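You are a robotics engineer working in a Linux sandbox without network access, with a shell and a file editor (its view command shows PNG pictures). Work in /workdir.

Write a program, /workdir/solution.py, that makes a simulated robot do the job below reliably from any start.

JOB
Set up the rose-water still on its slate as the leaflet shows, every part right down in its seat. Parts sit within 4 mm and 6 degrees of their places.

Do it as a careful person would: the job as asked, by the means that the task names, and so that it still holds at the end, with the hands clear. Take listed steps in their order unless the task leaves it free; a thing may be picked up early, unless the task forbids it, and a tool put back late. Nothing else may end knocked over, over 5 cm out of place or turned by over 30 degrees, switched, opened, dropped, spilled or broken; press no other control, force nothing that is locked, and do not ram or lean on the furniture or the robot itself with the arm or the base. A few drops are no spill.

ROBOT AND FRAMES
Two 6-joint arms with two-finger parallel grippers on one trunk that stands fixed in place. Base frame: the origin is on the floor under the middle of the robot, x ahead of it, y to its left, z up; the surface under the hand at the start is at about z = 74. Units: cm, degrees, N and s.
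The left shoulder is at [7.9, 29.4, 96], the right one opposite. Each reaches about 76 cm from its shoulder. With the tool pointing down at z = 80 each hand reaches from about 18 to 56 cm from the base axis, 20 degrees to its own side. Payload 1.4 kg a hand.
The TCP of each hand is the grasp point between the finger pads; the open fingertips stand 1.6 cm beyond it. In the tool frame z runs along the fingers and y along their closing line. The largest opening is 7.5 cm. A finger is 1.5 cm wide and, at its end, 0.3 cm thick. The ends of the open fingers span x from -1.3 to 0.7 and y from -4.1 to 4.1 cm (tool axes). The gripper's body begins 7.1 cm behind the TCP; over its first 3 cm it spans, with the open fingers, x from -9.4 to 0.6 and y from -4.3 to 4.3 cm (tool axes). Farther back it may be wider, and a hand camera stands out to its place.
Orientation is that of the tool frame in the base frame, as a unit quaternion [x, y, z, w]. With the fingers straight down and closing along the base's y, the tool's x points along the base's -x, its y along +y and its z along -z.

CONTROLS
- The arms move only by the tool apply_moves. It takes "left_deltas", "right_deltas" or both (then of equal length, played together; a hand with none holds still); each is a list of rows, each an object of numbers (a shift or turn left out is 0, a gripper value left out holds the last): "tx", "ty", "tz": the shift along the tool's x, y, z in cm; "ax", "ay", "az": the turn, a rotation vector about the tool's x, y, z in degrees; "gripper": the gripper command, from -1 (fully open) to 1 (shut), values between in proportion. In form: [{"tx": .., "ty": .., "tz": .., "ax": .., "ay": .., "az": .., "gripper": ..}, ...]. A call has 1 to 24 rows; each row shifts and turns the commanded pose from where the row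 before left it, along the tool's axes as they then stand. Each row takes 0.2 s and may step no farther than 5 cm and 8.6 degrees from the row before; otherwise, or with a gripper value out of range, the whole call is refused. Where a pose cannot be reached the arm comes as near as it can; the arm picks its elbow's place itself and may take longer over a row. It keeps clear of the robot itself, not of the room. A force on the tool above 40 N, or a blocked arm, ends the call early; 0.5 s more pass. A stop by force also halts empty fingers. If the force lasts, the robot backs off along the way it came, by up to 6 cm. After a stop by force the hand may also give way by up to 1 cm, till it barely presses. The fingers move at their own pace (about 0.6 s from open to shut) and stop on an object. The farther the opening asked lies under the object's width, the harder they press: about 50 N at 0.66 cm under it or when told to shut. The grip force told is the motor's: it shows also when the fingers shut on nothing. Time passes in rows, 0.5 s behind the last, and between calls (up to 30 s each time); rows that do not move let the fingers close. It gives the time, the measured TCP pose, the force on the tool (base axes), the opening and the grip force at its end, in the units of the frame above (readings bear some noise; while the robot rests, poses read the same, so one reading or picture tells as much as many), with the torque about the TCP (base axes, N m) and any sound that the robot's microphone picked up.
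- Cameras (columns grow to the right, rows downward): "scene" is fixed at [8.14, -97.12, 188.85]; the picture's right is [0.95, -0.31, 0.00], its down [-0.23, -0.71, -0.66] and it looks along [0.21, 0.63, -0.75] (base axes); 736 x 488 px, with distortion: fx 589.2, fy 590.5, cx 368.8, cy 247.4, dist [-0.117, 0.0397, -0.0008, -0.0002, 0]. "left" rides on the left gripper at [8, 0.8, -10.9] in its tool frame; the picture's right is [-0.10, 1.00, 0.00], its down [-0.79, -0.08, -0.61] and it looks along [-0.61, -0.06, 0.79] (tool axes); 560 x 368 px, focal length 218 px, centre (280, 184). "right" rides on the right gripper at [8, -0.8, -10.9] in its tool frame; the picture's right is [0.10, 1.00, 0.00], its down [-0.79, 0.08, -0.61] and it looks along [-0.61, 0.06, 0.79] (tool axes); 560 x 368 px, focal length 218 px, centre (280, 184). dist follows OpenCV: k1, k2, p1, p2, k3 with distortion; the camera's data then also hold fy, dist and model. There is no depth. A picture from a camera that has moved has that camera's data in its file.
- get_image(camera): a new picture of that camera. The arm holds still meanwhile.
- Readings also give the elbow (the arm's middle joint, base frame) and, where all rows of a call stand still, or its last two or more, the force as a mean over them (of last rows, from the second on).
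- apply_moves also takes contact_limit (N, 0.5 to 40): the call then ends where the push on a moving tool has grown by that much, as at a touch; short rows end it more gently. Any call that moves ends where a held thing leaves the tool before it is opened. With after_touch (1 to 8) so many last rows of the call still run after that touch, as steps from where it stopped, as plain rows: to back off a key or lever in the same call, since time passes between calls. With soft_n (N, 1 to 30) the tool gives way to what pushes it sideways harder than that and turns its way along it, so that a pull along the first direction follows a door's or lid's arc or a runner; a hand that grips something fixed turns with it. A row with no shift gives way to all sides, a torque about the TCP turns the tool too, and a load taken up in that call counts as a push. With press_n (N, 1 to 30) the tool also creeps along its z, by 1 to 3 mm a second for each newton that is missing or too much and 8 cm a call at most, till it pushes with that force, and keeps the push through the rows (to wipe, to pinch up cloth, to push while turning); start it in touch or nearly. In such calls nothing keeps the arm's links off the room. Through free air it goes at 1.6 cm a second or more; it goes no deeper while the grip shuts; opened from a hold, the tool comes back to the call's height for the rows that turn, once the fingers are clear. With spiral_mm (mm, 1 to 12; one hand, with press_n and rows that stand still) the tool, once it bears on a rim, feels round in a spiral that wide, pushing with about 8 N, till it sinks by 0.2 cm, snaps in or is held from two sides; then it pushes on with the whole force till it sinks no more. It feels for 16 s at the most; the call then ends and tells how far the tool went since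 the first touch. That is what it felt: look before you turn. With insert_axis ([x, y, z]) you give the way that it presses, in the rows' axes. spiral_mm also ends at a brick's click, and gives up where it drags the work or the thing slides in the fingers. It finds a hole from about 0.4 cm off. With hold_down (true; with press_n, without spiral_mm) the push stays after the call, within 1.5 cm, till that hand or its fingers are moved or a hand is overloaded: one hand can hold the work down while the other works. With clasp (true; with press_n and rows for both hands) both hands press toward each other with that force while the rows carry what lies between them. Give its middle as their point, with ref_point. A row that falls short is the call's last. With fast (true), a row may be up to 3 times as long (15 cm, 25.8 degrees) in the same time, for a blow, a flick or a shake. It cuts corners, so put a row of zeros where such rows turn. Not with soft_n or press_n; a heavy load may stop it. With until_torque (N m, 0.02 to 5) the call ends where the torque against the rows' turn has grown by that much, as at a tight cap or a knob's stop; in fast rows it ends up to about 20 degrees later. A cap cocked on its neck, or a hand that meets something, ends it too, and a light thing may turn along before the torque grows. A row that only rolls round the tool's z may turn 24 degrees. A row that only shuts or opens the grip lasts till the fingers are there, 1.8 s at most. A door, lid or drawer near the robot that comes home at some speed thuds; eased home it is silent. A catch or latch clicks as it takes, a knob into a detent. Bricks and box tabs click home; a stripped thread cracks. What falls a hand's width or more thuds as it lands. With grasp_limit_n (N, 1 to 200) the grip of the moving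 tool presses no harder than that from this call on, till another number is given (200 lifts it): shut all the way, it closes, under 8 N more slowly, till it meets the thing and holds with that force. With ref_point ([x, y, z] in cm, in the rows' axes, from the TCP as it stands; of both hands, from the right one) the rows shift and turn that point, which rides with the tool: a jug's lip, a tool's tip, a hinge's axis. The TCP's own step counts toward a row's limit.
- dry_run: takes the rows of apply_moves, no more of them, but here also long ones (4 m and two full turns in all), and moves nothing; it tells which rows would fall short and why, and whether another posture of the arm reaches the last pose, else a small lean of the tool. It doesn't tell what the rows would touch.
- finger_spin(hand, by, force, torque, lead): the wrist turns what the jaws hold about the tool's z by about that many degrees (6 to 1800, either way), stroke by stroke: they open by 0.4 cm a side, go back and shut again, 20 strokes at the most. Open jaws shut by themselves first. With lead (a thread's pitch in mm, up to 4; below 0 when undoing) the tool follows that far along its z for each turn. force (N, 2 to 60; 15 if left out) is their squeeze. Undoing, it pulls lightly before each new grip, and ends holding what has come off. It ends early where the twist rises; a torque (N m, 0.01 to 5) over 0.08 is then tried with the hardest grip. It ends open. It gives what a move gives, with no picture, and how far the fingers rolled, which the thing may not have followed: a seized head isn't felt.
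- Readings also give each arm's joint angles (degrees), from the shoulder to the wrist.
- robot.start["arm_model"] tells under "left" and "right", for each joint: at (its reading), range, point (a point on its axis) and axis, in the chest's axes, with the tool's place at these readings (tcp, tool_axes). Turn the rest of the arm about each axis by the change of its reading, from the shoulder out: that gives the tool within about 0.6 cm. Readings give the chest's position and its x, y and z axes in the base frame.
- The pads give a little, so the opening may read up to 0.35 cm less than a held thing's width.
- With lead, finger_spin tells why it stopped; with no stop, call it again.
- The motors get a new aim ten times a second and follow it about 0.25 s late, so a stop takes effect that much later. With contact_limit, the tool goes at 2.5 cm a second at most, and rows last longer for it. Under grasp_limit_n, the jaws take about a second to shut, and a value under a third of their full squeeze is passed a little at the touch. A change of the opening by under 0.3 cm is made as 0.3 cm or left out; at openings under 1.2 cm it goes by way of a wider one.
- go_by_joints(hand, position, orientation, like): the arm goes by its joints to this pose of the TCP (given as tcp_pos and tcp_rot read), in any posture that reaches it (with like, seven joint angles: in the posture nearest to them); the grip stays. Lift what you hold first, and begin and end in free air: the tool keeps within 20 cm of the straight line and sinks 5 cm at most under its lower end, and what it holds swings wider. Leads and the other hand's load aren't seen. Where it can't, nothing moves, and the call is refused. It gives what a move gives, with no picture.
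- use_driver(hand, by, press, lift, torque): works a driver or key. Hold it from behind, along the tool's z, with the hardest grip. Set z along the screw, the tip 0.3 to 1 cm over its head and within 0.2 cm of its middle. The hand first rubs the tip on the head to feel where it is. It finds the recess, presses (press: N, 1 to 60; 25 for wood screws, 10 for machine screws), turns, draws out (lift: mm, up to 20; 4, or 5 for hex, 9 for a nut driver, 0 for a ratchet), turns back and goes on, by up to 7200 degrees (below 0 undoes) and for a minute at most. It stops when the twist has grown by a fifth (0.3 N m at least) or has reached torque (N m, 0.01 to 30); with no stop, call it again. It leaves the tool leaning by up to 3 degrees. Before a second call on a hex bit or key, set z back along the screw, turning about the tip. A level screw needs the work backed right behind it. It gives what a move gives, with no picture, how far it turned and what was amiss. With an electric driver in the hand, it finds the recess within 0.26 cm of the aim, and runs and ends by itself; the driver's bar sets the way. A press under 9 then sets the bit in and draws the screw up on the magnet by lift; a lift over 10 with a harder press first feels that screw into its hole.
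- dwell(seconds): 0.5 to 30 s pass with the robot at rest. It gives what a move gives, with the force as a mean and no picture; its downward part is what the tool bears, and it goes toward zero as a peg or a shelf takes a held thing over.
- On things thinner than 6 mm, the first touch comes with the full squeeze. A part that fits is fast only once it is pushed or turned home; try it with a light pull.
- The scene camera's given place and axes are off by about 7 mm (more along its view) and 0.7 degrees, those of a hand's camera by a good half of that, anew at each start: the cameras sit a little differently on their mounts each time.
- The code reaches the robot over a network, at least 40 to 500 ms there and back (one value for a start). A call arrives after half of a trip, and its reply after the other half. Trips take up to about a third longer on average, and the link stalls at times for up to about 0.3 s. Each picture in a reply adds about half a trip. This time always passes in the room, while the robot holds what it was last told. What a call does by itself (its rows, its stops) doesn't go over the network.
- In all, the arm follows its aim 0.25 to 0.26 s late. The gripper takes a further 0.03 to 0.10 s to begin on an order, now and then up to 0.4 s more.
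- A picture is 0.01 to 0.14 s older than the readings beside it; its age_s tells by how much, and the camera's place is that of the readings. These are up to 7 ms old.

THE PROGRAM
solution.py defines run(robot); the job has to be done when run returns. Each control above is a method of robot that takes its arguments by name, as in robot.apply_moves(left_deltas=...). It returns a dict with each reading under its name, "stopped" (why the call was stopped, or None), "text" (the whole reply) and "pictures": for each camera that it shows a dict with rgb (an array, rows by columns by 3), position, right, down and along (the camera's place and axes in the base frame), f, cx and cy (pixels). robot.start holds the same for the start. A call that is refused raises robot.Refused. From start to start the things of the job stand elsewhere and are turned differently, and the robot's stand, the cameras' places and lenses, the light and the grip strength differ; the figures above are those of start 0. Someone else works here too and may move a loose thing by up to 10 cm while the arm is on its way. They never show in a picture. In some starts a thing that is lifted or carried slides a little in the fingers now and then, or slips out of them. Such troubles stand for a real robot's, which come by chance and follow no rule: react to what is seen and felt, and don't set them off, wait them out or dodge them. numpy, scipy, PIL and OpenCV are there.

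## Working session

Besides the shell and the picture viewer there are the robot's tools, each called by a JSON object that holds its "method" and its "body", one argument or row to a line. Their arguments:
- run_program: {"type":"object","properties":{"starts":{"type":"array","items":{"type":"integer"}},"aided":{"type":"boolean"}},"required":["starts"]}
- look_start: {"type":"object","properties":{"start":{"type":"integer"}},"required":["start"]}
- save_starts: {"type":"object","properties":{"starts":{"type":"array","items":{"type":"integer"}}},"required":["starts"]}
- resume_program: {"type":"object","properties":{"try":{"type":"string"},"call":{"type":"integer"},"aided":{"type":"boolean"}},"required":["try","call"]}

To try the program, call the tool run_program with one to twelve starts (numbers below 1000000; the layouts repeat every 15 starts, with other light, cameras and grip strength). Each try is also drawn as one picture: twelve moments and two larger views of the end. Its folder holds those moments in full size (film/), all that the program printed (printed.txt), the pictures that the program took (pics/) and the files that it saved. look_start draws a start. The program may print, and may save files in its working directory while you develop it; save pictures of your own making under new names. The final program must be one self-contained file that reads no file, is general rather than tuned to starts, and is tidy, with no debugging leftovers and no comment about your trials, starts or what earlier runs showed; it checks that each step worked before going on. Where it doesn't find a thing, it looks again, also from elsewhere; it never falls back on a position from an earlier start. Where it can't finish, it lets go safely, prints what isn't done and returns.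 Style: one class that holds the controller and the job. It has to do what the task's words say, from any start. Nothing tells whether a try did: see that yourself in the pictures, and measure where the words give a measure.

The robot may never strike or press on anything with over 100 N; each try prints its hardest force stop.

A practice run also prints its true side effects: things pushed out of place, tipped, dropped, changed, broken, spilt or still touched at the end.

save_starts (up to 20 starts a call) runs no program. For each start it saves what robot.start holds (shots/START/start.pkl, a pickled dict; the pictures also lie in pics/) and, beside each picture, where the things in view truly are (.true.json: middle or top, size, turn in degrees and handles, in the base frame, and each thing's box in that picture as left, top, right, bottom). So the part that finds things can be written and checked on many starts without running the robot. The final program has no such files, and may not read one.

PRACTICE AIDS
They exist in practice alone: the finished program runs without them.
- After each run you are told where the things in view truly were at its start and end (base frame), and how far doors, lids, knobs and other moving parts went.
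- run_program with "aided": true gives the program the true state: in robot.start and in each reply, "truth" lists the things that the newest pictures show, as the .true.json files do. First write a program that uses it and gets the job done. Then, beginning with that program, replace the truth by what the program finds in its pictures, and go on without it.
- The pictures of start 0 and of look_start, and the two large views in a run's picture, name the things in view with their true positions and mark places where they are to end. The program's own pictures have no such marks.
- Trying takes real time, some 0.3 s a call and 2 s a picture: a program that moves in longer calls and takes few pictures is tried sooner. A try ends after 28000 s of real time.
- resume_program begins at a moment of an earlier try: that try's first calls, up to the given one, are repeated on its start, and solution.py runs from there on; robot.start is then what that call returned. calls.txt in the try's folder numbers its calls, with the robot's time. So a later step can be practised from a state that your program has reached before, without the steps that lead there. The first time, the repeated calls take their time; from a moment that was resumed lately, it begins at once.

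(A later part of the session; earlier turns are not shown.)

```bash
cd /workdir && cat src/e_grips.py src/f_class.py
```

```text
# --------------------------------------------------------------------------------------------- seats and grips

def step(part, base, x, z, clear, *mouths, turns=0):
    """A part sits at x, z on its base, comes down from clear above that, and enters a mouth at each further height.

    A part that isn't free to face any way has so many turns that are alike.
    """
    return Record(part=part, base=base, seat=pose([x, 0, z]), clear=clear, mouths=mouths, turns=turns)


STEPS = {s.part: s for s in (
    step(BURNER, SLATE, -7.5, 1.96, 3, 0.5), step(BOTTLE, SLATE, 8.5, 1.9, 3.5, 0.5),
    step(WICK, BURNER, 0, 2.12, 3.5, 1.0), step(CONE, BOTTLE, 0, 4.75, 4.3, 1.8),
    step(STOVE, SLATE, -7.5, 1.89, 7.5, 0.5), step(TRIPOD, SLATE, 8.5, 1.82, 11, 0.8, turns=3),
    step(BOILER, STOVE, 0, 7.0, 3.5, 1.0, turns=2), step(POT, TRIPOD, 0, 11.32, 3, 0.55),
    step(SIEVE, BOILER, 0, 7.0, 4.3, 1.8), step(COIL, POT, 0, -1.3, 11, 5.5, 2.4),
    step(COLUMN, BOILER, 0, 8.0, 4, 0.8), step(HELMET, COLUMN, 0, 5.02, 3.3, 0.8),
    step(PIPE, HELMET, 8, 0.6, 3.5, 1.2, turns=1), step(DIAL, PIPE, -8, 8.54, 3.7, 1.5))}
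PUSH, RUBS = 1.0, (0.17, 0.33)

# For things that aren't round: the turn after which they look alike, and the turns that colours can't tell apart.
UNROUND = {SLATE: (360, [0, 180]), LEAFLET: (360, [0]), STEPPED: (360, [0, 180]), DRILLED: (180, [0]), PIPE: (360, [0]),
           BOILER: (180, range(0, 180, 15)), TRIPOD: (120, range(0, 120, 10)), COIL: (90, range(0, 360, 45))}
ROUNDS = [(LEAFLET, STOVE, TRIPOD), (DRILLED, STEPPED, BOILER, POT), (PIPE, HELMET, COLUMN, COIL, BURNER, BOTTLE),
          (SIEVE, CONE, DIAL, WICK)]
# Where a hand goes to look over the table: heading, distance, height, pitch and the heading that it looks toward.
SURVEY = [(22, 28, 102, 12), (30, 39, 97, 28, -38), (2, 42, 100, 18), (-22, 36, 98, 26, 35), (-28, 38, 102, 24),
          (-45, 30, 102, 12), (-5, 25, 101, 5)]
STANDS = [(PIPE, STEPPED, pose(0.6 * Z)), (WICK, DRILLED, pose([9.75, 0, 2.4])), (WICK, DRILLED, pose([-9.75, 0, 2.4]))]


def hold(frame, gap, aside=0, slant=0, toll=0):
    """Pads so far apart on a frame's z (or at a height on the part's axis) or aside of it, the hand either way round.

    They close across that line or at a slant to it. A makeshift hold has a toll; one over 4 is so rough that
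    the part may shift as the pads close.
    """
    frame = pose(frame * Z) if np.isscalar(frame) else frame
    return [(frame, pose(y * Y, turn(X, a)), gap, toll) for y, a in sorted({(aside, slant), (-aside, -slant)})]


HOLDS = {
    BURNER: hold(1.7, 5.4),
    BOTTLE: hold(3.2, 3.76) + hold(6.05, 1.84),
    WICK: (hold(1.6, 2.2) + hold(1.85, 2.2) + hold(1.3, 2.2, toll=1) + hold(0.5, 1.3, toll=3)
           + hold(1.45, 3, -0.16, 65, toll=5)),
    CONE: (hold(3.4, 4) + hold(1, 0.9, toll=3) + hold(3.5, 0.15, 1.94, toll=4) + hold(1.9, 4.5, 0.78, 60, toll=5)
           + hold(3, 1.9, 1.3, 110, toll=9)),
    STOVE: hold(7, 0.3, 5.3) + hold(1, 0.23, 5.27, toll=2),
    TRIPOD: hold(11.1, 1.8, 4.3),
    BOILER: hold(8.2, 5.9),
    POT: hold(6.6, 0.22, 4.05),
    SIEVE: hold(2.25, 1.2) + hold(0.12, 5.2, toll=4),
    COIL: hold(10.8, 1.9) + hold(1.3, 0.86),
    COLUMN: (hold(3.5, 5.74) + hold(5, 5.74) + hold(5.6, 5.94) + hold(0.9, 6.1, toll=3) + hold(4.9, 0.25, 2.8, toll=4)
             + hold(2.9, 5.8, 2.4, 90, toll=4)),
    HELMET: hold(6.1, 1.9) + hold(0.6, 5.9, toll=6),
    PIPE: (hold(pose([-8, 0, 9.3]), 1.3) + hold(pose([8, 0, 2.7]), 1.14)
           + hold(pose([0, 0, 7.02], turn(Y, 103.8)), 1.14)),
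    DIAL: (hold(2.6, 3.5) + hold(2.3, 3.5, toll=1) + hold(1, 0.4, toll=4) + hold(2.6, 1, 1.2, 90, toll=4)
           + hold(1.57, 3.45, 0.82, 58, toll=5))}
SQUEEZE = {BOTTLE: 32, CONE: 22, DIAL: 25, WICK: 35, SIEVE: 35}
WEIGHTS = {STOVE: 1.9, TRIPOD: 1.1, BOILER: 1.7, POT: 0.9, COIL: 0.8, COLUMN: 0.5, HELMET: 0.6, BURNER: 0.5}
TIPPY = (COIL, CONE, DIAL)
SPINS, APPROACH, LIFT, SHOVE = 36, 5.5, 4, 4.2
ALL_ROUND = spin(np.arange(SPINS)[:, None] * 360 / SPINS)


def make_grips(name, body):
    """The hand's poses in a part's frame, by spin and kind, with their costs and each kind's gap between the pads."""
    pitches = np.arange(-172, 181, 8) if name in (PIPE, COIL) else np.r_[-170:-100:10, -100:100:5, 100:181:10]
    depths = [(0, 0, 0), (0, 0.6, 0.2), (0.25, 1.1, 0.7)] + [(0.3, 1.35, 2)] * (name in (COLUMN, CONE, DIAL, WICK))
    kinds = [(frame, pads @ pose(R=tool_turn(0, pitch)) @ pose([-x, 0, -z]), gap, cost + toll, toll > 4)
             for frame, pads, gap, toll in HOLDS[name] for pitch in pitches for x, z, cost in depths]
    frames, local, gaps, costs, rough = map(np.array, zip(*kinds))
    hands, clear = frames @ ALL_ROUND @ local, True
    for widths, least in ((opening(gaps), 0.2), (gaps, -0.7)):
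        balls = np.array([hand_balls(0, width) for width in widths])
        room = np.array([body.distance(carry(T, balls[..., :3]).reshape(-1, 3)).reshape(len(gaps), -1) for T in hands])
        clear &= ((room - balls[..., 3]) / balls[..., 4]).min(-1) > least
    some = clear.any(0)
    return Record(name=name, T=hands[:, some], gap=gaps[some], rough=rough[some],
                  cost=np.where(clear, costs, np.inf)[:, some])


def middle(thing, T):
    return carry(T, [thing.body.centre])[0]


def opening(gap, spare=3.0):
    return np.minimum(gap + spare, 7.5)


def touching(body, R):
    return pose(-(body.cloud @ R[2]).min() * Z, R)


def resting_poses(name, body, doubt=0.0):
    """The poses in which a part lies still on a flat top at z = 0, with some doubt as to where its weight is."""
    if name == PIPE:
        return [touching(body, turn(X, 94.6 * side) @ turn(Z, -1.5 * side)) for side in (1, -1)]
    r, z = np.hypot(*body.cloud[:, :2].T), body.cloud[:, 2]
    outlines = np.r_[np.c_[r, z], np.c_[-r, z]].round(2)
    hull, weight = ConvexHull(outlines), np.array([0, body.skin[:, 2].mean()])
    poses = {0: np.eye(4)}
    for (a, b), (nr, nz, offset) in zip(outlines[hull.simplices], hull.equations):
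        if nr > -0.01 and -doubt < (weight - a) @ unit(b - a) < norm(b - a) + doubt and norm(b - a) > 1 - doubt:
            tilt = np.degrees(np.arctan2(abs(nr), -nz))
            poses.setdefault(round(tilt / 6), pose(-offset * Z, turn(Y, tilt)))
    return list(poses.values())


def table_poses(thing, fallen):
    """The poses, turned every way, in which a thing may be met on a flat top; only tippy ones fall by themselves."""
    rests = resting_poses(thing.name, thing.body, 0.3 * fallen) if thing.name in STEPS else [np.eye(4)]
    return [spin(a) @ T for T in rests if fallen or T[2, 2] > (-0.99 if thing.name in TIPPY else 0.99)
            for a in np.arange(0, UNROUND.get(thing.name, [1])[0] if abs(T[2, 2]) > 0.99 else 360,
                               np.clip(60 / thing.body.radius, 4, 30))]


def stances(name, body):
    """The poses in which a part may be left on a flat top: its resting poses, and leans from which it falls to one."""
    found, weight = [], [body.skin[:, :3].mean(0)]
    for rest, T in enumerate(resting_poses(name, body)):
        upright = T[2, 2] > 0.99
        if T[2, 2] < -0.99 or upright and name in (COIL, DIAL):
            continue
        found.append(Record(T=T, rest=rest, steady=True, cost=6 * (name in TIPPY) if upright else 1.5))
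        for a in (-55, -30, 30, 55)[2 * upright:] if name != PIPE else ():
            leans = [touching(body, R) for R in turn(Y, np.linspace(0, 1.2 * a, 7)) @ T[:3, :3]]
            if (np.diff([carry(lean, weight)[0, 2] for lean in leans]) > 0).all():
                found.append(Record(T=leans[5], rest=rest, steady=False, cost=abs(a) / 30))
    for stance in found:
        stance.T = pose(-carry(stance.T, [body.centre])[0] * [1, 1, 0]) @ stance.T
    return found


def surface(body, rng, count=900):
    """So many random points on a body's sharp edges, and twice as many on its faces."""
    edges, faces = rng.choice(body.creases, count), rng.choice(body.skin, 2 * count)
    return np.vstack([edges[:, :3] + edges[:, 3:] * rng.uniform(-0.17, 0.17, (count, 1)),
                      faces[:, :3] + np.cross(faces[:, 3:], rng.uniform(-0.25, 0.25, (2 * count, 3)))])


def pad_contacts(points):
    """How closing pads would meet points given in tool frames: the gap, its middle, and the risk of slipping off."""
    x, y, z = np.moveaxis(points.astype(np.float32), -1, 0)
    depth = np.minimum(np.minimum(1.55 - z, 0.62 - x), np.minimum(1.6 + x - z, 3.5 - abs(y)))
    reach = np.array([[np.where(depth > least, side * y, -9) for side in (1, -1)] for least in (0, 0.3, 0.55, 0.8)])
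    outer, inner, *deeper = reach.max(-1)
    a, b = points[np.arange(len(points)), reach[0].argmax(-1)]
    slope = np.degrees(np.arctan((outer - inner).max(0) / 0.3)) + angle(a - b, Y) / 2 + 90 * (inner.sum(0) < 0.5)
    shallow = 8 * np.minimum(outer - deeper, 0.6).max(1).sum(0)
    return outer.sum(0).clip(0), (a + b)[:, 1] / 2 * (outer.sum(0) > 0), slope + shallow


def box_distance(points, low, high):
    return norm(points - np.clip(points, low, high), axis=-1)


def ball_distance(points, balls):
    square = (points ** 2).sum(1)[:, None] - 2 * points @ balls[:, :3].T + (balls[:, :3] ** 2).sum(1)
    return (np.sqrt(np.maximum(square, 0)) - balls[:, 3]).min(1)


# ---------------------------------------------------------------------------------------------------- the job

def sigmas(shift, degrees):
    """The covariance of a twist with these spreads, given for all three axes or for each."""
    return np.diag(np.r_[np.broadcast_to(shift, 3), np.radians(np.broadcast_to(degrees, 3))] ** 2)


ARM_ERRORS = [np.diag(np.radians([0.8, 0.8, 0.8, 3.5, 3.5, 2.5]) ** 2),
              np.diag(np.radians([0.05, 0.06, 0.1, 0.5, 0.7, 0.3]) ** 2),
              sigmas(0.9, 0.9), sigmas(0.07, 0.22), sigmas(0.35, 0.45)]
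WANDER = slice(18, 24)


class Setback(Exception):
    """A step didn't go as planned."""


class StillBuilder:
    """Sees, plans and moves for the whole job."""

    def __init__(self, robot):
        self.robot = robot
        self.rng = np.random.default_rng(1)
        self.fingers = {side: make_finger(side) for side in (1, -1)}
        self.palm = solid(box('black', (-9.6, 1), (-6.4, 6.4), (-11, -6)))
        self.things = {name: Record(name=name, body=body, T=None, holder=None, misses=0, at=slice(6 * i, 6 * i + 6))
                       for i, (name, body) in enumerate(make_bodies().items(), 10)}
        for name in STEPS:
            self.things[name].grips = make_grips(name, self.things[name].body)
        self.arms = [Record(name=name, side=side, root=np.array([6, 30 * side, 96.0]), at=slice(at, at + 30),
                            held=None, gap=0, table=[], seen_at=np.eye(4), lag=np.c_[np.zeros(6), DRAG],
                            lag_doubt=np.array([np.diag([1, s ** 2]) for s in DRAG_SPREAD]))
                     for name, side, at in (('left', 1, 0), ('right', -1, 30))]
        self.x = np.zeros(60 + 6 * len(self.things))
        self.P = block_diag(*ARM_ERRORS * 2, np.zeros((len(self.x) - 60,) * 2))
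        self.seated, self.inland, self.lost, self.shoved = [], None, {}, False
        self.read(robot.start)
        for arm in self.arms:
            arm.aim = arm.q
            arm.mount = inv(forward(arm, arm.q)[0]) @ self.camera_reading(robot.start['pictures'][arm.name])

    # ------------------------------------------------------------------------------------------ what is known
    # The state holds five sixes for each arm (joint offsets, joint give under load, the base's place, a slowly
    # wandering rest and the camera's mount) and a twist for each thing, which rides with the hand that holds it.

    def read(self, reply):
        for arm in self.arms:
            turned = Rotation.from_quat(reply[arm.name + '_tcp_rot']).as_matrix()
            arm.q = backward(arm, pose(reply[arm.name + '_tcp_pos'], turned))
            if np.isnan(arm.q).any():
                arm.q = np.delete(np.array(reply[arm.name + '_joint angles'], float), 2)
            arm.width = reply[arm.name + '_grip_width']
        return reply

    @staticmethod
    def camera_reading(picture):
        axes = np.array([picture['right'], picture['down'], picture['along']], float).T
        return pose(picture['position'], Rotation.from_matrix(axes).as_matrix())

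    def other(self, arm):
        return self.arms[arm is self.arms[0]]

    def posture(self, arm, q):
        """The hand's true pose at joint readings q, and the true points and axes of the joints."""
        offsets, give, base, wander, _ = self.x[arm.at].reshape(5, 6)
        T, points, axes = forward(arm, q + np.degrees(offsets + give * burden(arm, q)))
        base = twist(base, arm.root)
        return base @ T @ twist(wander), carry(base, points), axes

    def hand(self, arm):
        return self.posture(arm, arm.q)[0]

    def joints_for(self, arm, T):
        """The joint readings at which the hand truly has the poses T."""
        offsets, give, base, wander, _ = self.x[arm.at].reshape(5, 6)
        q = backward(arm, inv(twist(base, arm.root)) @ T @ inv(twist(wander)))
        q = np.where(q[..., 2:3] > FOREARM_BEND + 7, q, np.nan) - np.degrees(offsets)
        return q - np.degrees(give * burden(arm, q))

    def hand_link(self, arm, q):
        """The hand's pose, and its twist in the base frame for each change of the state."""
        T, points, axes = self.posture(arm, q)
        joints = np.c_[np.cross(points, axes), axes].T
        A = np.zeros((6, len(self.x)))
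        A[:, arm.at][:, :24] = np.hstack([joints, joints * burden(arm, q), adjoint(pose(arm.root)), adjoint(T)])
        return T, A

    def linked(self, parent, T, at):
        """The pose and twists of something that sits at T on a parent, with its own twist in the state."""
        T, A = parent[0] @ T @ twist(self.x[at]), parent[1].copy()
        A[:, at] = adjoint(T)
        return T, A

    def parent_link(self, arm):
        return self.hand_link(arm, arm.q) if arm else (np.eye(4), np.zeros((6, len(self.x))))

    def place(self, thing):
        return self.hand(thing.holder) @ thing.T if thing.holder else thing.T

    def settle_state(self):
        for thing in self.things.values():
            if thing.T is not None:
                thing.T = thing.T @ twist(self.x[thing.at])
            self.x[thing.at] = 0

    def belief(self):
        """A copy of the whole estimate, to go back to."""
        return self.x.copy(), self.P.copy(), [t.T for t in self.things.values()], [arm.seen_at for arm in self.arms]

    def believe(self, belief):
        self.x, self.P = belief[0].copy(), belief[1].copy()
        for thing, T in zip(self.things.values(), belief[2]):
            thing.T = T
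        for arm, T in zip(self.arms, belief[3]):
            arm.seen_at = T

    def put(self, thing, T, covariance):
        """Starts a thing's estimate afresh."""
        thing.T, thing.misses = T, 0
        self.P[thing.at], self.P[:, thing.at] = 0, 0
        self.loosen(thing, covariance)

    def loosen(self, thing, covariance):
        self.P[thing.at, thing.at] += covariance

    def jolt(self, arm, scale):
        """Allows for the play in an arm's joints, which a touch shifts without the readings showing it."""
        self.P[arm.at, arm.at][WANDER, WANDER] += sigmas(0.08, 0.25) * scale ** 2

    def hand_over(self, thing, arm):
        """From now on the thing rides with that arm's hand, or with none."""
        T, A = self.linked(self.parent_link(thing.holder), thing.T, thing.at)
        parent = self.parent_link(arm)
        F = np.eye(len(self.x))
        F[thing.at] = adjoint(inv(T)) @ (A - parent[1])
        self.P = F @ self.P @ F.T
        for hand in filter(None, (thing.holder, arm)):
            hand.held = thing if hand is arm else None
            hand.lag_doubt[:, 0, 0] += 0.1
        thing.T, thing.holder = inv(parent[0]) @ T, arm

    def learn(self, A, error, noise):
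        """Takes in a measurement that is off by the error and changes by A with the state."""
        gain = self.P @ A.T @ inv(A @ self.P @ A.T + noise)
        self.x += gain @ error
        self.P = self.P - gain @ A @ self.P
```

```bash
cd /workdir && cat src/g_see.py src/j_move.py
```

```text
    # ------------------------------------------------------------------------------------------------- seeing

    def shoot(self, arm):
        """A new view from a hand's camera."""
        picture = self.robot.get_image(camera=arm.name)['pictures'][arm.name]
        q = backward(arm, self.camera_reading(picture) @ inv(arm.mount))
        arm.q = arm.q if np.isnan(q).any() else q
        rgb = np.asarray(picture['rgb'])
        return Record(arm=arm, q={a.name: a.q for a in self.arms}, width={a.name: a.width for a in self.arms},
                      f=picture['f'], middle=np.array([picture['cx'], picture['cy']]) - 0.5, rgb=rgb,
                      size=np.array(rgb.shape[1::-1]), tones=tones(rgb), maps={}, support={}, wander=0)

    def stage(self, view):
        """All that the view's camera may see: the pose of each from the camera, and its twists for the state."""
        hands = {arm.name: self.hand_link(arm, view.q[arm.name]) for arm in self.arms}
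        mount_at = slice(view.arm.at.stop - 6, view.arm.at.stop)
        view.T, A_camera = self.linked(hands[view.arm.name], view.arm.mount, mount_at)
        links = {}
        for name, (T, A) in hands.items():
            for side, body in self.fingers.items():
                links[name, side] = body, T @ pose(Y * side * view.width[name] / 2), A
            links[name, 0] = self.palm, T, A
        for name, thing in self.things.items():
            if thing.T is not None:
                parent = hands[thing.holder.name] if thing.holder else self.parent_link(None)
                links[name] = thing.body, *self.linked(parent, thing.T, thing.at)
        return {key: Record(key=key, body=body, T=inv(view.T) @ T, A=adjoint(inv(T)) @ (A - A_camera))
                for key, (body, T, A) in links.items()}

    def hidden(self, view, items, points):
        """Which points, given from the camera, are out of the picture or behind something."""
        out = ~in_frame(view, points)
        other = self.other(view.arm)
        balls = self.balls(other, view.q[other.name], view.width[other.name])[FINGER_BALLS:]
        centres, far = carry(inv(view.T), balls[:, :3]), norm(points, axis=1, keepdims=True)
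        along = np.clip(points @ centres.T / far, 0, far)
        out |= ((centres ** 2).sum(1) - 2 * along * (points @ centres.T / far) + along ** 2 < balls[:, 3] ** 2).any(1)
        for item in items.values():
            centre = middle(item, item.T)
            along = np.clip(points @ centre / far[:, 0], 0, far[:, 0])
            aside = norm(points * along[:, None] / far - centre, axis=1)
            live = np.flatnonzero(~out & (aside < item.body.radius + 0.2))
            if len(live):
                back = inv(item.T)
                out[live] = blocked(item.body, back[:3, 3], carry(back, points[live]))
        return out

    def show_edges(self, view, items, only=None):
        """Gives each item the edge points that it shows in the view; returns the items that show enough."""
        drawn = []
        for item in items.values():
            centre = middle(item, item.T)
            aside = angle(centre, Z) - np.degrees(np.arcsin(min(item.body.radius / norm(centre), 1)))
            if aside < 57 and (item.key == only if only else item.body is not self.palm and item.key != LEAFLET):
                edges = outline(item.body, inv(item.T)[:3, 3])
                item.edges = edges[np.arange(len(edges)) * 0.618 % 1 < 32 / norm(centre)]
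                drawn.append(item)
        if not drawn:
            return []
        out = self.hidden(view, items, np.vstack([carry(item.T, item.edges[:, :3]) for item in drawn]))
        for item, gone in zip(drawn, np.split(out, np.cumsum([len(item.edges) for item in drawn]))):
            item.edges = item.edges[~gone]
        return [item for item in drawn if len(item.edges) >= 12]

    def line_up(self, view):
        """Moves the state roughly onto the picture wherever it is too unsure for matching edge by edge."""
        kept = self.P
        shown = self.show_edges(view, self.stage(view))
        groups = {}
        for item in shown:
            thing = self.things.get(item.key)
            loose = thing and (thing.holder or thing.name in view.doubted)
            groups.setdefault(item.key if loose else item.key[0] if thing is None else 'table', []).append(item)
        for key in sorted(groups, key=lambda key: (key != view.arm.name, key != 'table')):
            now = self.stage(view)
            lead = now[max(groups[key], key=lambda item: len(item.edges)).key]
            offsets = [inv(lead.T) @ now[item.key].T for item in groups[key]]
            edges = np.vstack([np.c_[carry(T, item.edges[:, :3]), item.edges[:, 3:] @ T[:3, :3].T]
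                               for T, item in zip(offsets, groups[key])])
            covariance = lead.A @ self.P @ lead.A.T
            J = pixel_slopes(view, lead.T, edges[:, :3], edge_normals(view, lead.T, edges)[1])
            if ((J @ covariance) * J).sum(1).mean() > 1 and len(edges) >= 30:
                found = match_edges([(view, lead.T, edges)], covariance * 1.5, self.rng)
                self.learn(lead.A, found, sigmas(0.01, 0.03))
        self.P = kept

    def absorb(self, view, doubted=()):
        """Updates the state from a view's edges, and notes how well each thing in it is borne out."""
        for arm in self.arms:
            T = forward(arm, view.q[arm.name])[0]
            travel = untwist(inv(arm.seen_at) @ T)
            memory = np.exp(-norm(travel[:3]) / 25 - norm(travel[3:]))
            at = np.arange(len(self.x))[arm.at][WANDER]
            self.x[at] *= memory
            self.P[at] *= memory
            self.P[:, at] *= memory
            self.P[np.ix_(at, at)] += (1 - memory ** 2) * ARM_ERRORS[3]
            arm.seen_at = T
        prior, view.doubted = self.x.copy(), doubted
        self.line_up(view)
        shown = self.show_edges(view, self.stage(view))
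        for item in shown:
            item.near, item.slack = trace(view, item.T, item.edges), np.zeros(6)
        for blur in (1.5, 1.5, 1.2, 1, 0.8, 0.8, 0.7, 0.7):
            now, info, pull = self.stage(view), np.zeros_like(self.P), np.zeros_like(self.x)
            for item in shown:
                item.T, item.A = now[item.key].T, now[item.key].A
                self.weigh_edges(view, item, blur)
                info += item.A.T @ item.info @ item.A
                pull += item.A.T @ item.pull
            P = np.linalg.solve(np.eye(len(self.x)) + self.P @ info, self.P)
            step = prior + P @ (pull + info @ (self.x - prior)) - self.x
            self.x = self.x + step
            for item in shown:
                item.slack = item.play @ (item.pull - item.info @ item.A @ step)
        self.P = (P + P.T) / 2
        self.settle_state()
        view.wander = self.x[view.arm.at][WANDER].copy()
        view.support = {item.key: Record(share=item.support, length=item.near.share.sum(),
                                         far=np.median(norm(carry(item.T, item.edges[:, :3]), axis=1)))
                        for item in shown}
        return view

    @staticmethod
    def weigh_edges(view, item, blur):
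        """What an item's edges say about its pose from the camera, allowing for faults of its model."""
        T = item.T @ twist(item.slack)
        weight, error, J = edge_errors(view, T, item.near, blur)
        item.support = weight.sum() / item.near.share.sum()
        weight *= 0.6 * np.clip((item.support - 0.3) / 0.15, 0, 1)
        info = J.T @ (J * weight[:, None])
        centre = item.edges[:, :3].mean(0)
        ray, size = inv(T)[:3, 3] - centre, 0.5 + norm(item.edges[:, :3].std(0))
        play = sigmas(0.015 + 0.0012 * norm(ray), 2 / size)
        play[:3, :3] += np.outer(ray, ray) * ((0.025 + 0.0008 * norm(ray)) / size) ** 2
        item.play = adjoint(pose(centre)) @ play @ adjoint(pose(centre)).T
        soften = inv(np.eye(6) + info @ item.play)
        item.info, item.pull = soften @ info, soften @ (J.T @ (weight * error) + info @ item.slack)

    def tally(self, support):
        """Counts for each thing how often in a row it hasn't been where it should be."""
        for name, seen in support.items():
            if name in self.things and seen.length > 20 and seen.far > 8 and not 0.33 < seen.share < 0.45:
                plain = seen.share < 0.2 and seen.length > 50
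                self.things[name].misses = self.things[name].misses + 1 + plain if seen.share < 0.4 else 0

    def look(self, arm):
        view = self.absorb(self.shoot(arm))
        self.tally(view.support)
        return view

    def slacken(self, thing, scale):
        """Allows for a thing having slid in the fingers or on what it stands on."""
        if thing.holder:
            about = adjoint(inv(thing.T))
            slack = about @ sigmas([0.25, 0.08, 0.25], [1.5, 4, 1.5]) @ about.T
        else:
            slack = self.standing(thing.T, 0.2) + (scale > 1) * sigmas(0.06, 1.5)
        self.loosen(thing, slack * scale ** 2)

    def confirm(self, thing, *arms):
        """Looks at a thing, which has to be about where it is thought to be; a poor fit is tried with more slack."""
        views, before, fits = [self.shoot(arm) for arm in arms], self.belief(), []
        for scale, order in ((0, 1), (2, 1), (4, -1)):
            self.believe(before)
            self.slacken(thing, scale)
            for arm in arms:
                self.jolt(arm, scale / 3)
            supports = [self.absorb(view, [thing.name]).support for view in views[::order]]
            seen = [s[thing.name] for s in supports if thing.name in s] or [Record(share=0.5, length=1)]
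            share = np.average([s.share for s in seen], weights=[s.length ** 0.5 for s in seen])
            fits.append(Record(merit=share - 0.02 * scale, belief=self.belief(), supports=supports))
            if all(s.share > 0.56 - 1.2 / s.length for s in seen):
                break
        best = max(fits, key=lambda fit: fit.merit)
        self.believe(best.belief if best.merit > 0.37 else before)
        for support in best.supports:
            self.tally(support)
        if best.merit <= 0.37:
            thing.misses = 2
            raise Setback(f'the {thing.name} isn\'t where it was')
        return best
    # ------------------------------------------------------------------------------------------------- moving

    def send(self, arm, rows, **options):
        """Plays rows; after a stop the arm's aim is set anew to where it rests."""
        try:
            reply = self.read(self.robot.apply_moves(**{arm.name + '_deltas': rows}, **options))
            stopped = reply['stopped'] or 'out of reach' in reply['text'] and 'it fell short'
        except self.robot.Refused as refusal:
            stopped = refusal
        if stopped:
            self.read(self.robot.dwell(seconds=1))
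            arm.aim = arm.q - arm.lag[:, 0] - self.droop(arm, arm.q)
            arm.lag_doubt[:, 0, 0] += 1
            T = forward(arm, arm.aim)[0]
            with suppress(self.robot.Refused):
                self.read(self.robot.go_by_joints(
                    hand=arm.name, position=T[:3, 3].tolist(), like=np.insert(arm.aim, 2, 0).tolist(),
                    orientation=Rotation.from_matrix(T[:3, :3]).as_quat().tolist()))
            raise Setback(f'the {arm.name} arm was stopped: {stopped}')

    def drive(self, arm, aims):
        """Leads the arm's aim through postures, one for each row."""
        chain = [arm.aim]
        for aim in np.clip(aims, LOWEST - 2.5, HIGHEST + 2.5):
            size = untwist(inv(forward(arm, chain[-1])[0]) @ forward(arm, aim)[0])
            count = int(max(norm(size[:3]) / 4.2, np.degrees(norm(size[3:])) / 7.2)) + 1
            chain += list(np.linspace(chain[-1], aim, count + 1)[1:])
        T = forward(arm, np.array(chain))[0]
        steps = [untwist(move) * np.repeat([1, np.degrees(1)], 3) for move in inv(T[:-1]) @ T[1:]]
        rows = [dict(zip(('tx', 'ty', 'tz', 'ax', 'ay', 'az'), values.tolist())) for values in steps]
        for first in range(0, len(rows), 24):
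            self.send(arm, rows[first:first + 24])
        arm.aim = chain[-1]

    @staticmethod
    def droop(arm, q, push=0):
        """How far the weight of what the hand holds bends each joint, where its seat bears so many newtons."""
        if not arm.held:
            return 0
        T, points, axes = forward(arm, q)
        levers = carry(T @ arm.held.T, [arm.held.body.centre]) - points
        return (axes * np.cross(levers, 0.01 * (push - WEIGHTS.get(arm.held.name, 0.3)) * Z)).sum(1) / STIFFNESS

    def follow(self, arm, path, push=None):
        """Takes the arm through postures, each joint aimed ahead by its sag and drag, which free moves teach.

        A move that may meet something has a downward push in newtons for each posture.
        """
        aims, slid, start = [], np.zeros(6), arm.q
        lag = np.clip(start - arm.aim - self.droop(arm, start), arm.lag @ [1, -1.5], arm.lag @ [1, 1.5])
        for move, q, load in zip(np.diff(np.vstack([start, path]), axis=0), path, push or [0] * len(path)):
            slid = np.where(slid * move < 0, move, slid + move)
            lag = lag + (arm.lag[:, 0] - np.sign(move) * arm.lag[:, 1] - lag) * np.minimum(abs(move) / 0.1, 1)
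            aims.append(q - lag - self.droop(arm, q, load))
        self.drive(arm, aims)
        self.jolt(arm, push is not None)
        arm.lag_doubt[:, 0, 0] += 0.002 + (0.012 * abs(path[-1] - start).max()) ** 2
        arm.lag_doubt[:, 1, 1] += 0.0003
        for j in np.flatnonzero((push is None) & (abs(slid) > 0.5)):
            slope, doubt = np.array([1, -np.sign(slid[j])]), arm.lag_doubt[j]
            gain = doubt @ slope / (slope @ doubt @ slope + 0.02)
            miss = arm.q[j] - path[-1][j] + lag[j] - slope @ arm.lag[j]
            arm.lag[j] = np.clip(arm.lag[j] + gain * miss, [-5, 0.05], [5, 1.6])
            doubt -= np.outer(gain, slope @ doubt)

    def postures(self, arm, poses):
        path = self.joints_for(arm, np.array(poses))
        if not (abs(path - (LOWEST + HIGHEST) / 2) < (HIGHEST - LOWEST) / 2 + 3).all():
            raise Setback(f'the {arm.name} hand can\'t reach there')
        return path

    def glide(self, arm, T, speed=0.7, push=None):
        """Takes the hand straight to the pose T, by so many cm a row; there it may push down with some newtons."""
        start = self.hand(arm)
        move = untwist(inv(start) @ T)
        count = int(max(norm(move[:3]), 14 * norm(move[3:])) / speed) + 2
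        shares = list(1 - (1 - np.arange(1, count + 1) / count) ** 1.3) + [1, 1] * bool(push)
        path = self.postures(arm, [start @ twist(move * share) for share in shares])
        self.follow(arm, path, push and [0] * count + [push / 2, push])

    def travel(self, arm, goal):
        path = self.route(arm, goal)
        if path is None:
            raise Setback(f'no clear way for the {arm.name} arm')
        self.follow(arm, path)

    def open_to(self, arm, width):
        if abs(arm.width - width) > 0.3:
            self.send(arm, [{'gripper': float(1 - width / 3.75)}])

    def around_root(self, arm, heading, far, height, pitch, aim=None):
        """The posture with the hand so far out toward a heading, which counts outward from straight ahead."""
        p = arm.root + turn(Z, arm.side * heading) @ [far, 0, height - arm.root[2]]
        return self.joints_for(arm, pose(p, tool_turn(arm.side * (heading if aim is None else aim), pitch)))

    def park(self, arm):
        goal = self.around_root(arm, 25, 26, 101, 15)
        if abs(arm.q - goal).max() > 5:
            self.travel(arm, goal)
```

```bash
cd /workdir && cat src/k_job.py; cat t50.py t51.py
```

```text
    # ------------------------------------------------------------------------------------------------ handling

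    def take(self, thing, plan):
        """Brings the open hand up to a part under its own camera and closes it."""
        arm = plan.arm
        self.open_to(arm, opening(plan.gap))
        self.travel(arm, self.joints_for(arm, pose(APPROACH * plan.way) @ self.place(thing) @ plan.grip))
        self.slacken(thing, 1)
        start = self.hand(arm)
        try:
            for far in (2, 0, 0, 0):
                self.confirm(thing, arm)
                for stray in self.strays():
                    raise Setback(f'the {stray.name} isn\'t where it was')
                goal = self.place(thing) @ plan.grip
                if norm((self.hand(arm) - goal)[:3, 3]) < 0.25:
                    break
                self.glide(arm, pose(far * plan.way) @ goal, 0.6)
            self.send(arm, [{'gripper': 1.0}], grasp_limit_n=SQUEEZE.get(thing.name, 45) * (0.4 if plan.rough else 1))
            if abs(arm.width + 0.1 - plan.gap) > 0.5 + 0.9 * plan.rough:
                thing.misses = 2
                raise Setback(f'the fingers missed the {thing.name}')
        except Setback:
            self.withdraw(arm, plan.gap, start)
            raise
        arm.gap = min(plan.gap, arm.width + 0.4)

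    def pick(self, thing, plan):
        self.park(self.other(plan.arm))
        self.take(thing, plan)
        self.hand_over(thing, plan.arm)
        self.glide(plan.arm, pose(plan.rise * Z) @ self.hand(plan.arm), 0.8)
        self.check_hold(thing)

    def pass_on(self, thing, plan):
        """Has the other hand take a held part over in the air and seat it."""
        giver = thing.holder
        if giver is not plan.arm:
            self.travel(giver, self.joints_for(giver, plan.target @ inv(thing.T)))
            self.check_hold(thing)
            self.take(thing, plan)
            self.hand_over(thing, plan.arm)
            self.withdraw(giver, giver.gap, self.hand(giver) @ pose(-APPROACH * Z))
            self.check_hold(thing)
            self.park(giver)
        self.insert(thing)

    def withdraw(self, arm, gap, T):
        """Takes the strain off the joints, opens the fingers and draws the hand back to the pose T."""
        self.drive(arm, [arm.q - np.clip(arm.q - arm.aim, arm.lag @ [1, -0.5], arm.lag @ [1, 0.5])])
        self.open_to(arm, opening(gap))
        self.glide(arm, T, 0.7)

    def release(self, thing, way):
        arm = thing.holder
        self.hand_over(thing, None)
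        self.withdraw(arm, arm.gap, pose(APPROACH * way) @ self.hand(arm))

    def check_hold(self, thing):
        """Measures anew how a thing sits in the fingers."""
        if thing.holder.width < thing.holder.gap - 0.8:
            raise Setback(f'the {thing.name} has slipped out')
        self.slacken(thing, 1)
        self.confirm(thing, thing.holder)

    def watch(self, helper, target, hands):
        """Puts the free hand's camera where it sees a place from across the view of the hand that works there."""
        arm = self.other(helper)
        others = np.vstack([self.other_balls(helper), *self.balls(arm, self.postures(arm, hands), 7, arm.held)[:, ::2]])
        across = target - (hands[0] @ arm.mount)[:3, 3]
        self.open_to(helper, 0.4)
        for q in self.viewpoints(helper, target, [32, 22, 45, 58], [21, 26, 32, 40, 50], others, across)[:6]:
            path = self.route(helper, q)
            if path is not None:
                return self.follow(helper, path)

    def offset(self, thing):
        return (self.place(thing) - self.seat_pose(thing.name))[:3, 3]

    def insert(self, thing):
        """Takes a held part over its seat, feels it into each mouth, lets it down and lets go."""
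        arm, step = thing.holder, STEPS[thing.name]
        helper, way = self.other(arm), self.delivery(thing, self.seat_pose(thing.name), step.clear)
        if not way:
            raise Setback(f'the {thing.name} can\'t be seated as it is held')

        def hand(height):
            return pose(height * Z) @ self.seat_pose(thing.name) @ way.spin @ inv(thing.T)

        def behold():
            self.slacken(thing, 0.25)
            for name in [step.base] + [COIL] * (thing.name == PIPE):
                self.loosen(self.things[name], sigmas([0.03, 0.03, 0.003], 0.1) * (name != SLATE))
            self.confirm(thing, arm, helper)
            return self.offset(thing)

        self.travel(arm, self.joints_for(arm, hand(step.clear)))
        self.check_hold(thing)
        top = step.mouths[0]
        self.watch(helper, self.seat_pose(thing.name)[:3, 3] + top * Z, [hand(0), hand(top + 1.7)])
        self.confirm(thing, helper)
        for mouth in step.mouths:
            for _ in range(4):
                self.glide(arm, hand(mouth + 1.7), 0.5)
                self.glide(arm, hand(mouth + 0.8), 0.3)
                behold()
                self.glide(arm, hand(mouth + 0.3), 0.2)
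                low = hand(mouth - 0.25)
                self.glide(arm, low, 0.15, PUSH)
                for radius in RUBS:
                    if self.offset(thing)[2] > mouth - 0.35:
                        circle = pose(radius * ring(10)[np.arange(11) % 10]) @ low
                        self.follow(arm, self.postures(arm, circle), [PUSH] * len(circle))
                if behold()[2] < mouth - 0.3:
                    break
            else:
                self.glide(arm, hand(step.clear), 0.5)
                raise Setback(f'the {thing.name} won\'t go into its seat')
        centring = (self.seat_pose(thing.name, ideal=True) - self.seat_pose(thing.name))[:3, 3] * [1, 1, 0]
        self.glide(arm, pose(centring.clip(-0.2, 0.2)) @ hand(-0.05), 0.2, PUSH)
        self.release(thing, way.exit)
        self.put(thing, self.seat_pose(thing.name) @ way.spin, sigmas([0.15, 0.15, 0.3], 2.5))
        self.confirm(thing, arm, helper)

    def set_down(self, thing, T):
        """Lays a held part on the table at the pose T."""
        arm, way = thing.holder, self.delivery(thing, T, LIFT)
        if not way:
            raise Setback(f'the {thing.name} can\'t be laid down as it is held')
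        self.park(self.other(arm))
        self.travel(arm, self.joints_for(arm, pose(LIFT * Z) @ T @ way.spin @ inv(thing.T)))
        if thing.misses < 2:
            self.check_hold(thing)
        for height, speed, push in ((1, 0.6, None), (-0.1, 0.25, PUSH)):
            self.glide(arm, pose(height * Z) @ T @ way.spin @ inv(thing.T), speed, push)
        self.release(thing, way.exit)
        self.put(thing, pose((T - thing.T)[2, 3] * Z) @ thing.T, self.standing(T, 0.4))
        self.confirm(thing, arm)

    def put_aside(self, thing):
        """Lays a held part down wherever its grip allows."""
        for spot in sorted(self.spots(thing, True, self.world()), key=lambda spot: spot.cost + 3 * (not spot.steady)):
            if self.delivery(thing, spot.T, LIFT):
                return self.set_down(thing, spot.T)
        raise Setback(f'there is nowhere to lay the {thing.name} down')

    def shove(self, rest, plan):
        """Pushes a rest along the table with a fingertip; the soft arm trails, so the push is measured and added to."""
        arm, start = plan.arm, inv(rest.T) @ plan.T
        self.park(self.other(arm))
        self.open_to(arm, 7.5)
        self.travel(arm, self.joints_for(arm, pose(APPROACH * Z) @ plan.T))
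        for height in (2.5, 0):
            self.confirm(rest, arm)
            self.glide(arm, pose(height * Z) @ rest.T @ start, 0.6)
        self.shoved, goal, end = True, self.hand(arm), rest.T[:3, 3] + SHOVE * plan.way
        for _ in range(4):
            short, before = (end - rest.T[:3, 3]) @ plan.way, self.hand(arm)
            if short > 0.3:
                goal = pose(short * plan.way) @ goal
                self.glide(arm, goal, 0.3, PUSH)
                went = (self.hand(arm) - before)[:3, 3] @ plan.way
                self.put(rest, pose(0.8 * went * plan.way) @ rest.T, self.standing(rest.T, 0.6))
                self.confirm(rest, arm)
        for shift in (-plan.way, APPROACH * Z):
            self.glide(arm, pose(shift) @ self.hand(arm), 0.6)

    def recover(self, thing):
        """After a setback, finds out whether the hand still holds a part; if it can't tell how, it lays it down."""
        arm = thing.holder
        self.read(self.robot.dwell(seconds=0.5))
        try:
            self.check_hold(thing)
        except Setback:
            thing.misses = 2
            if arm.width > 0.35:
                return self.put_aside(thing)
            self.hand_over(thing, None)
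            self.lose(thing)

    # ------------------------------------------------------------------------------------------------ the steps

    def sits(self, thing):
        """Whether a part is right down in its seat all round, and turned as it should be."""
        step, off = STEPS[thing.name], inv(self.seat_pose(thing.name)) @ thing.T
        risen = (carry(off, thing.body.cloud) - thing.body.cloud)[:, 2].max()
        askew = abs(np.angle((off[0, 0] + 1j * off[1, 0]) ** step.turns, deg=True)) / max(step.turns, 1)
        return -0.6 < risen < 0.42 and norm(carry(off, [step.mouths[0] * Z])[0, :2]) < 0.6 and askew < 4.5

    def plan(self, thing, early):
        """A part's next move: to its seat if one grip will do, else to a spot for a new grip.

        Before its turn a part is moved only if the still, as it grows, would put it out of reach.
        """
        name, world = thing.name, self.world_before(thing.name)
        direct = self.transfer(name, (thing.T, self.rise(thing)), (self.seat_pose(name), STEPS[name].clear), world)
        if direct and direct.cost < 6:
            return None if early else direct
        staged = self.staging(thing, world, world)
        best = staged if not direct or staged and staged.total < direct.cost else direct
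        if early:
            return None if best and best.cost < 6 else self.staging(thing, self.world(), world)
        if name == PIPE or not best:
            best = self.relay(thing, world) or best
        return best or self.staging(thing, world, world, leaning=True)

    def last_resort(self, thing):
        """A makeshift grip on a part; if the drilled rest hems the part in, that is first shoved off, but only once."""
        pinch, rest = self.pinch(thing, self.world()), self.things[DRILLED]
        if rest.T is not None and not self.shoved and self.clearance(thing, thing.T, {DRILLED: rest.T}, 0) < 4:
            plan = self.clearing(thing, rest, pinch.cost - 4 if pinch else np.inf)
            if plan:
                self.shove(rest, plan)
                self.slacken(thing, 2)
                self.confirm(thing, plan.arm)
                return self.plan(thing, False) or self.pinch(thing, self.world())
        return pinch

    def move(self, thing, early=False):
        """Seats a part, or only brings it within reach for later; tries again after setbacks."""
        snags = blanks = 0
        for _ in range(15):
            try:
                if thing.holder:
                    self.recover(thing)
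                if not thing.holder:
                    self.find_lost(None if early else thing)
                    if thing.T is None:
                        break
                    if not early and self.sits(thing):
                        return self.seated.append(thing.name)
                    plan, snags = self.plan(thing, early) or not early and self.last_resort(thing), 0
                    if not plan:
                        blanks += 1
                        if early or blanks > 2:
                            break
                        thing.misses = 2
                        raise Setback(f'no grip suits the {thing.name} as it seems to lie')
                    self.pick(thing, plan)
                (plan.finish if snags < 2 else self.put_aside)(thing)
                if early:
                    return
            except Setback as setback:
                print(f'Setback: {setback}.')
                snags += 1
        if not early or thing.holder:
            raise Setback(f'the {thing.name} could not be {"found" if thing.T is None else "seated"}')

    def stand_back(self):
        """Lays down what is still held and takes both hands away."""
        for arm in self.arms:
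            try:
                if arm.held:
                    self.put_aside(arm.held)
                self.park(arm)
            except Setback as setback:
                print(f'Setback: {setback}.')

    def work(self):
        try:
            self.survey()
            for early in (True, False):
                for name in STEPS:
                    self.move(self.things[name], early)
        except Exception as trouble:
            print(f'Giving up: {trouble}.')
        self.stand_back()
        undone = [name for name in STEPS if name not in self.seated]
        print('Not seated: ' + ', '.join(undone) + '.' if undone else 'The still is set up.')

from lay import *
run=sys.argv[1]; J=offline(int(run.split('start')[1])%15); J.restore(pickle.load(open('runs/%s/snap/survey.pkl'%run,'rb')))
for n,t in J.things.items(): print(short(n), t.T is not None and (middle(t,t.T).round(1),round(angle(t.T[:3,2],Z))),t.misses)
m=J.inland.reshape(FIELD_SIZE).astype(float); i=np.argwhere(m>0); print(FIELD_CORNER+CELL*i.min(0),FIELD_CORNER+CELL*i.max(0))
cv2.imwrite('v/a.png',cv2.resize(np.uint8(np.clip(m*10+80*(m>0),0,255))[::-1,::-1],None,fx=3,fy=3))
from lay import *
run='runs/033_start43'; J=offline(13); J.restore(pickle.load(open(run+'/snap/survey.pkl','rb')))
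views=[J.load(run,n,False) for n in range(1,15)]
for v in views: J.absorb(v)
for v in views: J.prepare(v)
th=J.things[COIL]; T0=pose([76.9,-27.1,74],turn(Z,-33))
allowed=((J.inland>1.2)&(CELLS[:,0]<87)&(J.free_space(CELLS+Z,J.world())>0)).reshape(FIELD_SIZE)
i,j=((T0[:2,3]-FIELD_CORNER)/CELL).round().astype(int); print(allowed[i,j],J.inland.reshape(FIELD_SIZE)[i,j])
for m,T in J.lying(th,views,allowed,False): print('%.2f'%m,middle(th,T),angle(T[:3,2],Z))
vol=paint_volume(views,set(th.body.paint),27); f=paint_fit(vol,th.body,np.eye(4)); print(f[i-4:i+5,j-4:j+5].max())
print([(round(o.rating,2),o.place) for o in J.offers(th,[(.3,T0,False)],views)])
im=[]
for v in views[7:]:
    u=project(v,carry(inv(v.T),[T0[:3,3]+5*Z]))[0].astype(int)
    if 0<u[0]<560 and 0<u[1]<368:
        c=lambda a:cv2.resize(cv2.getRectSubPix(a,(80,80),(float(u[0]),float(u[1]))),None,fx=3,fy=3)[::-1,::-1]
        sh=np.max([paint_share(v,p) for p in set(th.body.paint)],0)
        im.append(np.vstack([c(v.rgb[...,::-1].copy()),c(np.uint8(255*np.dstack([v.open,sh,v.explained])))]))
cv2.imwrite('v/a.png',np.hstack(im))
```

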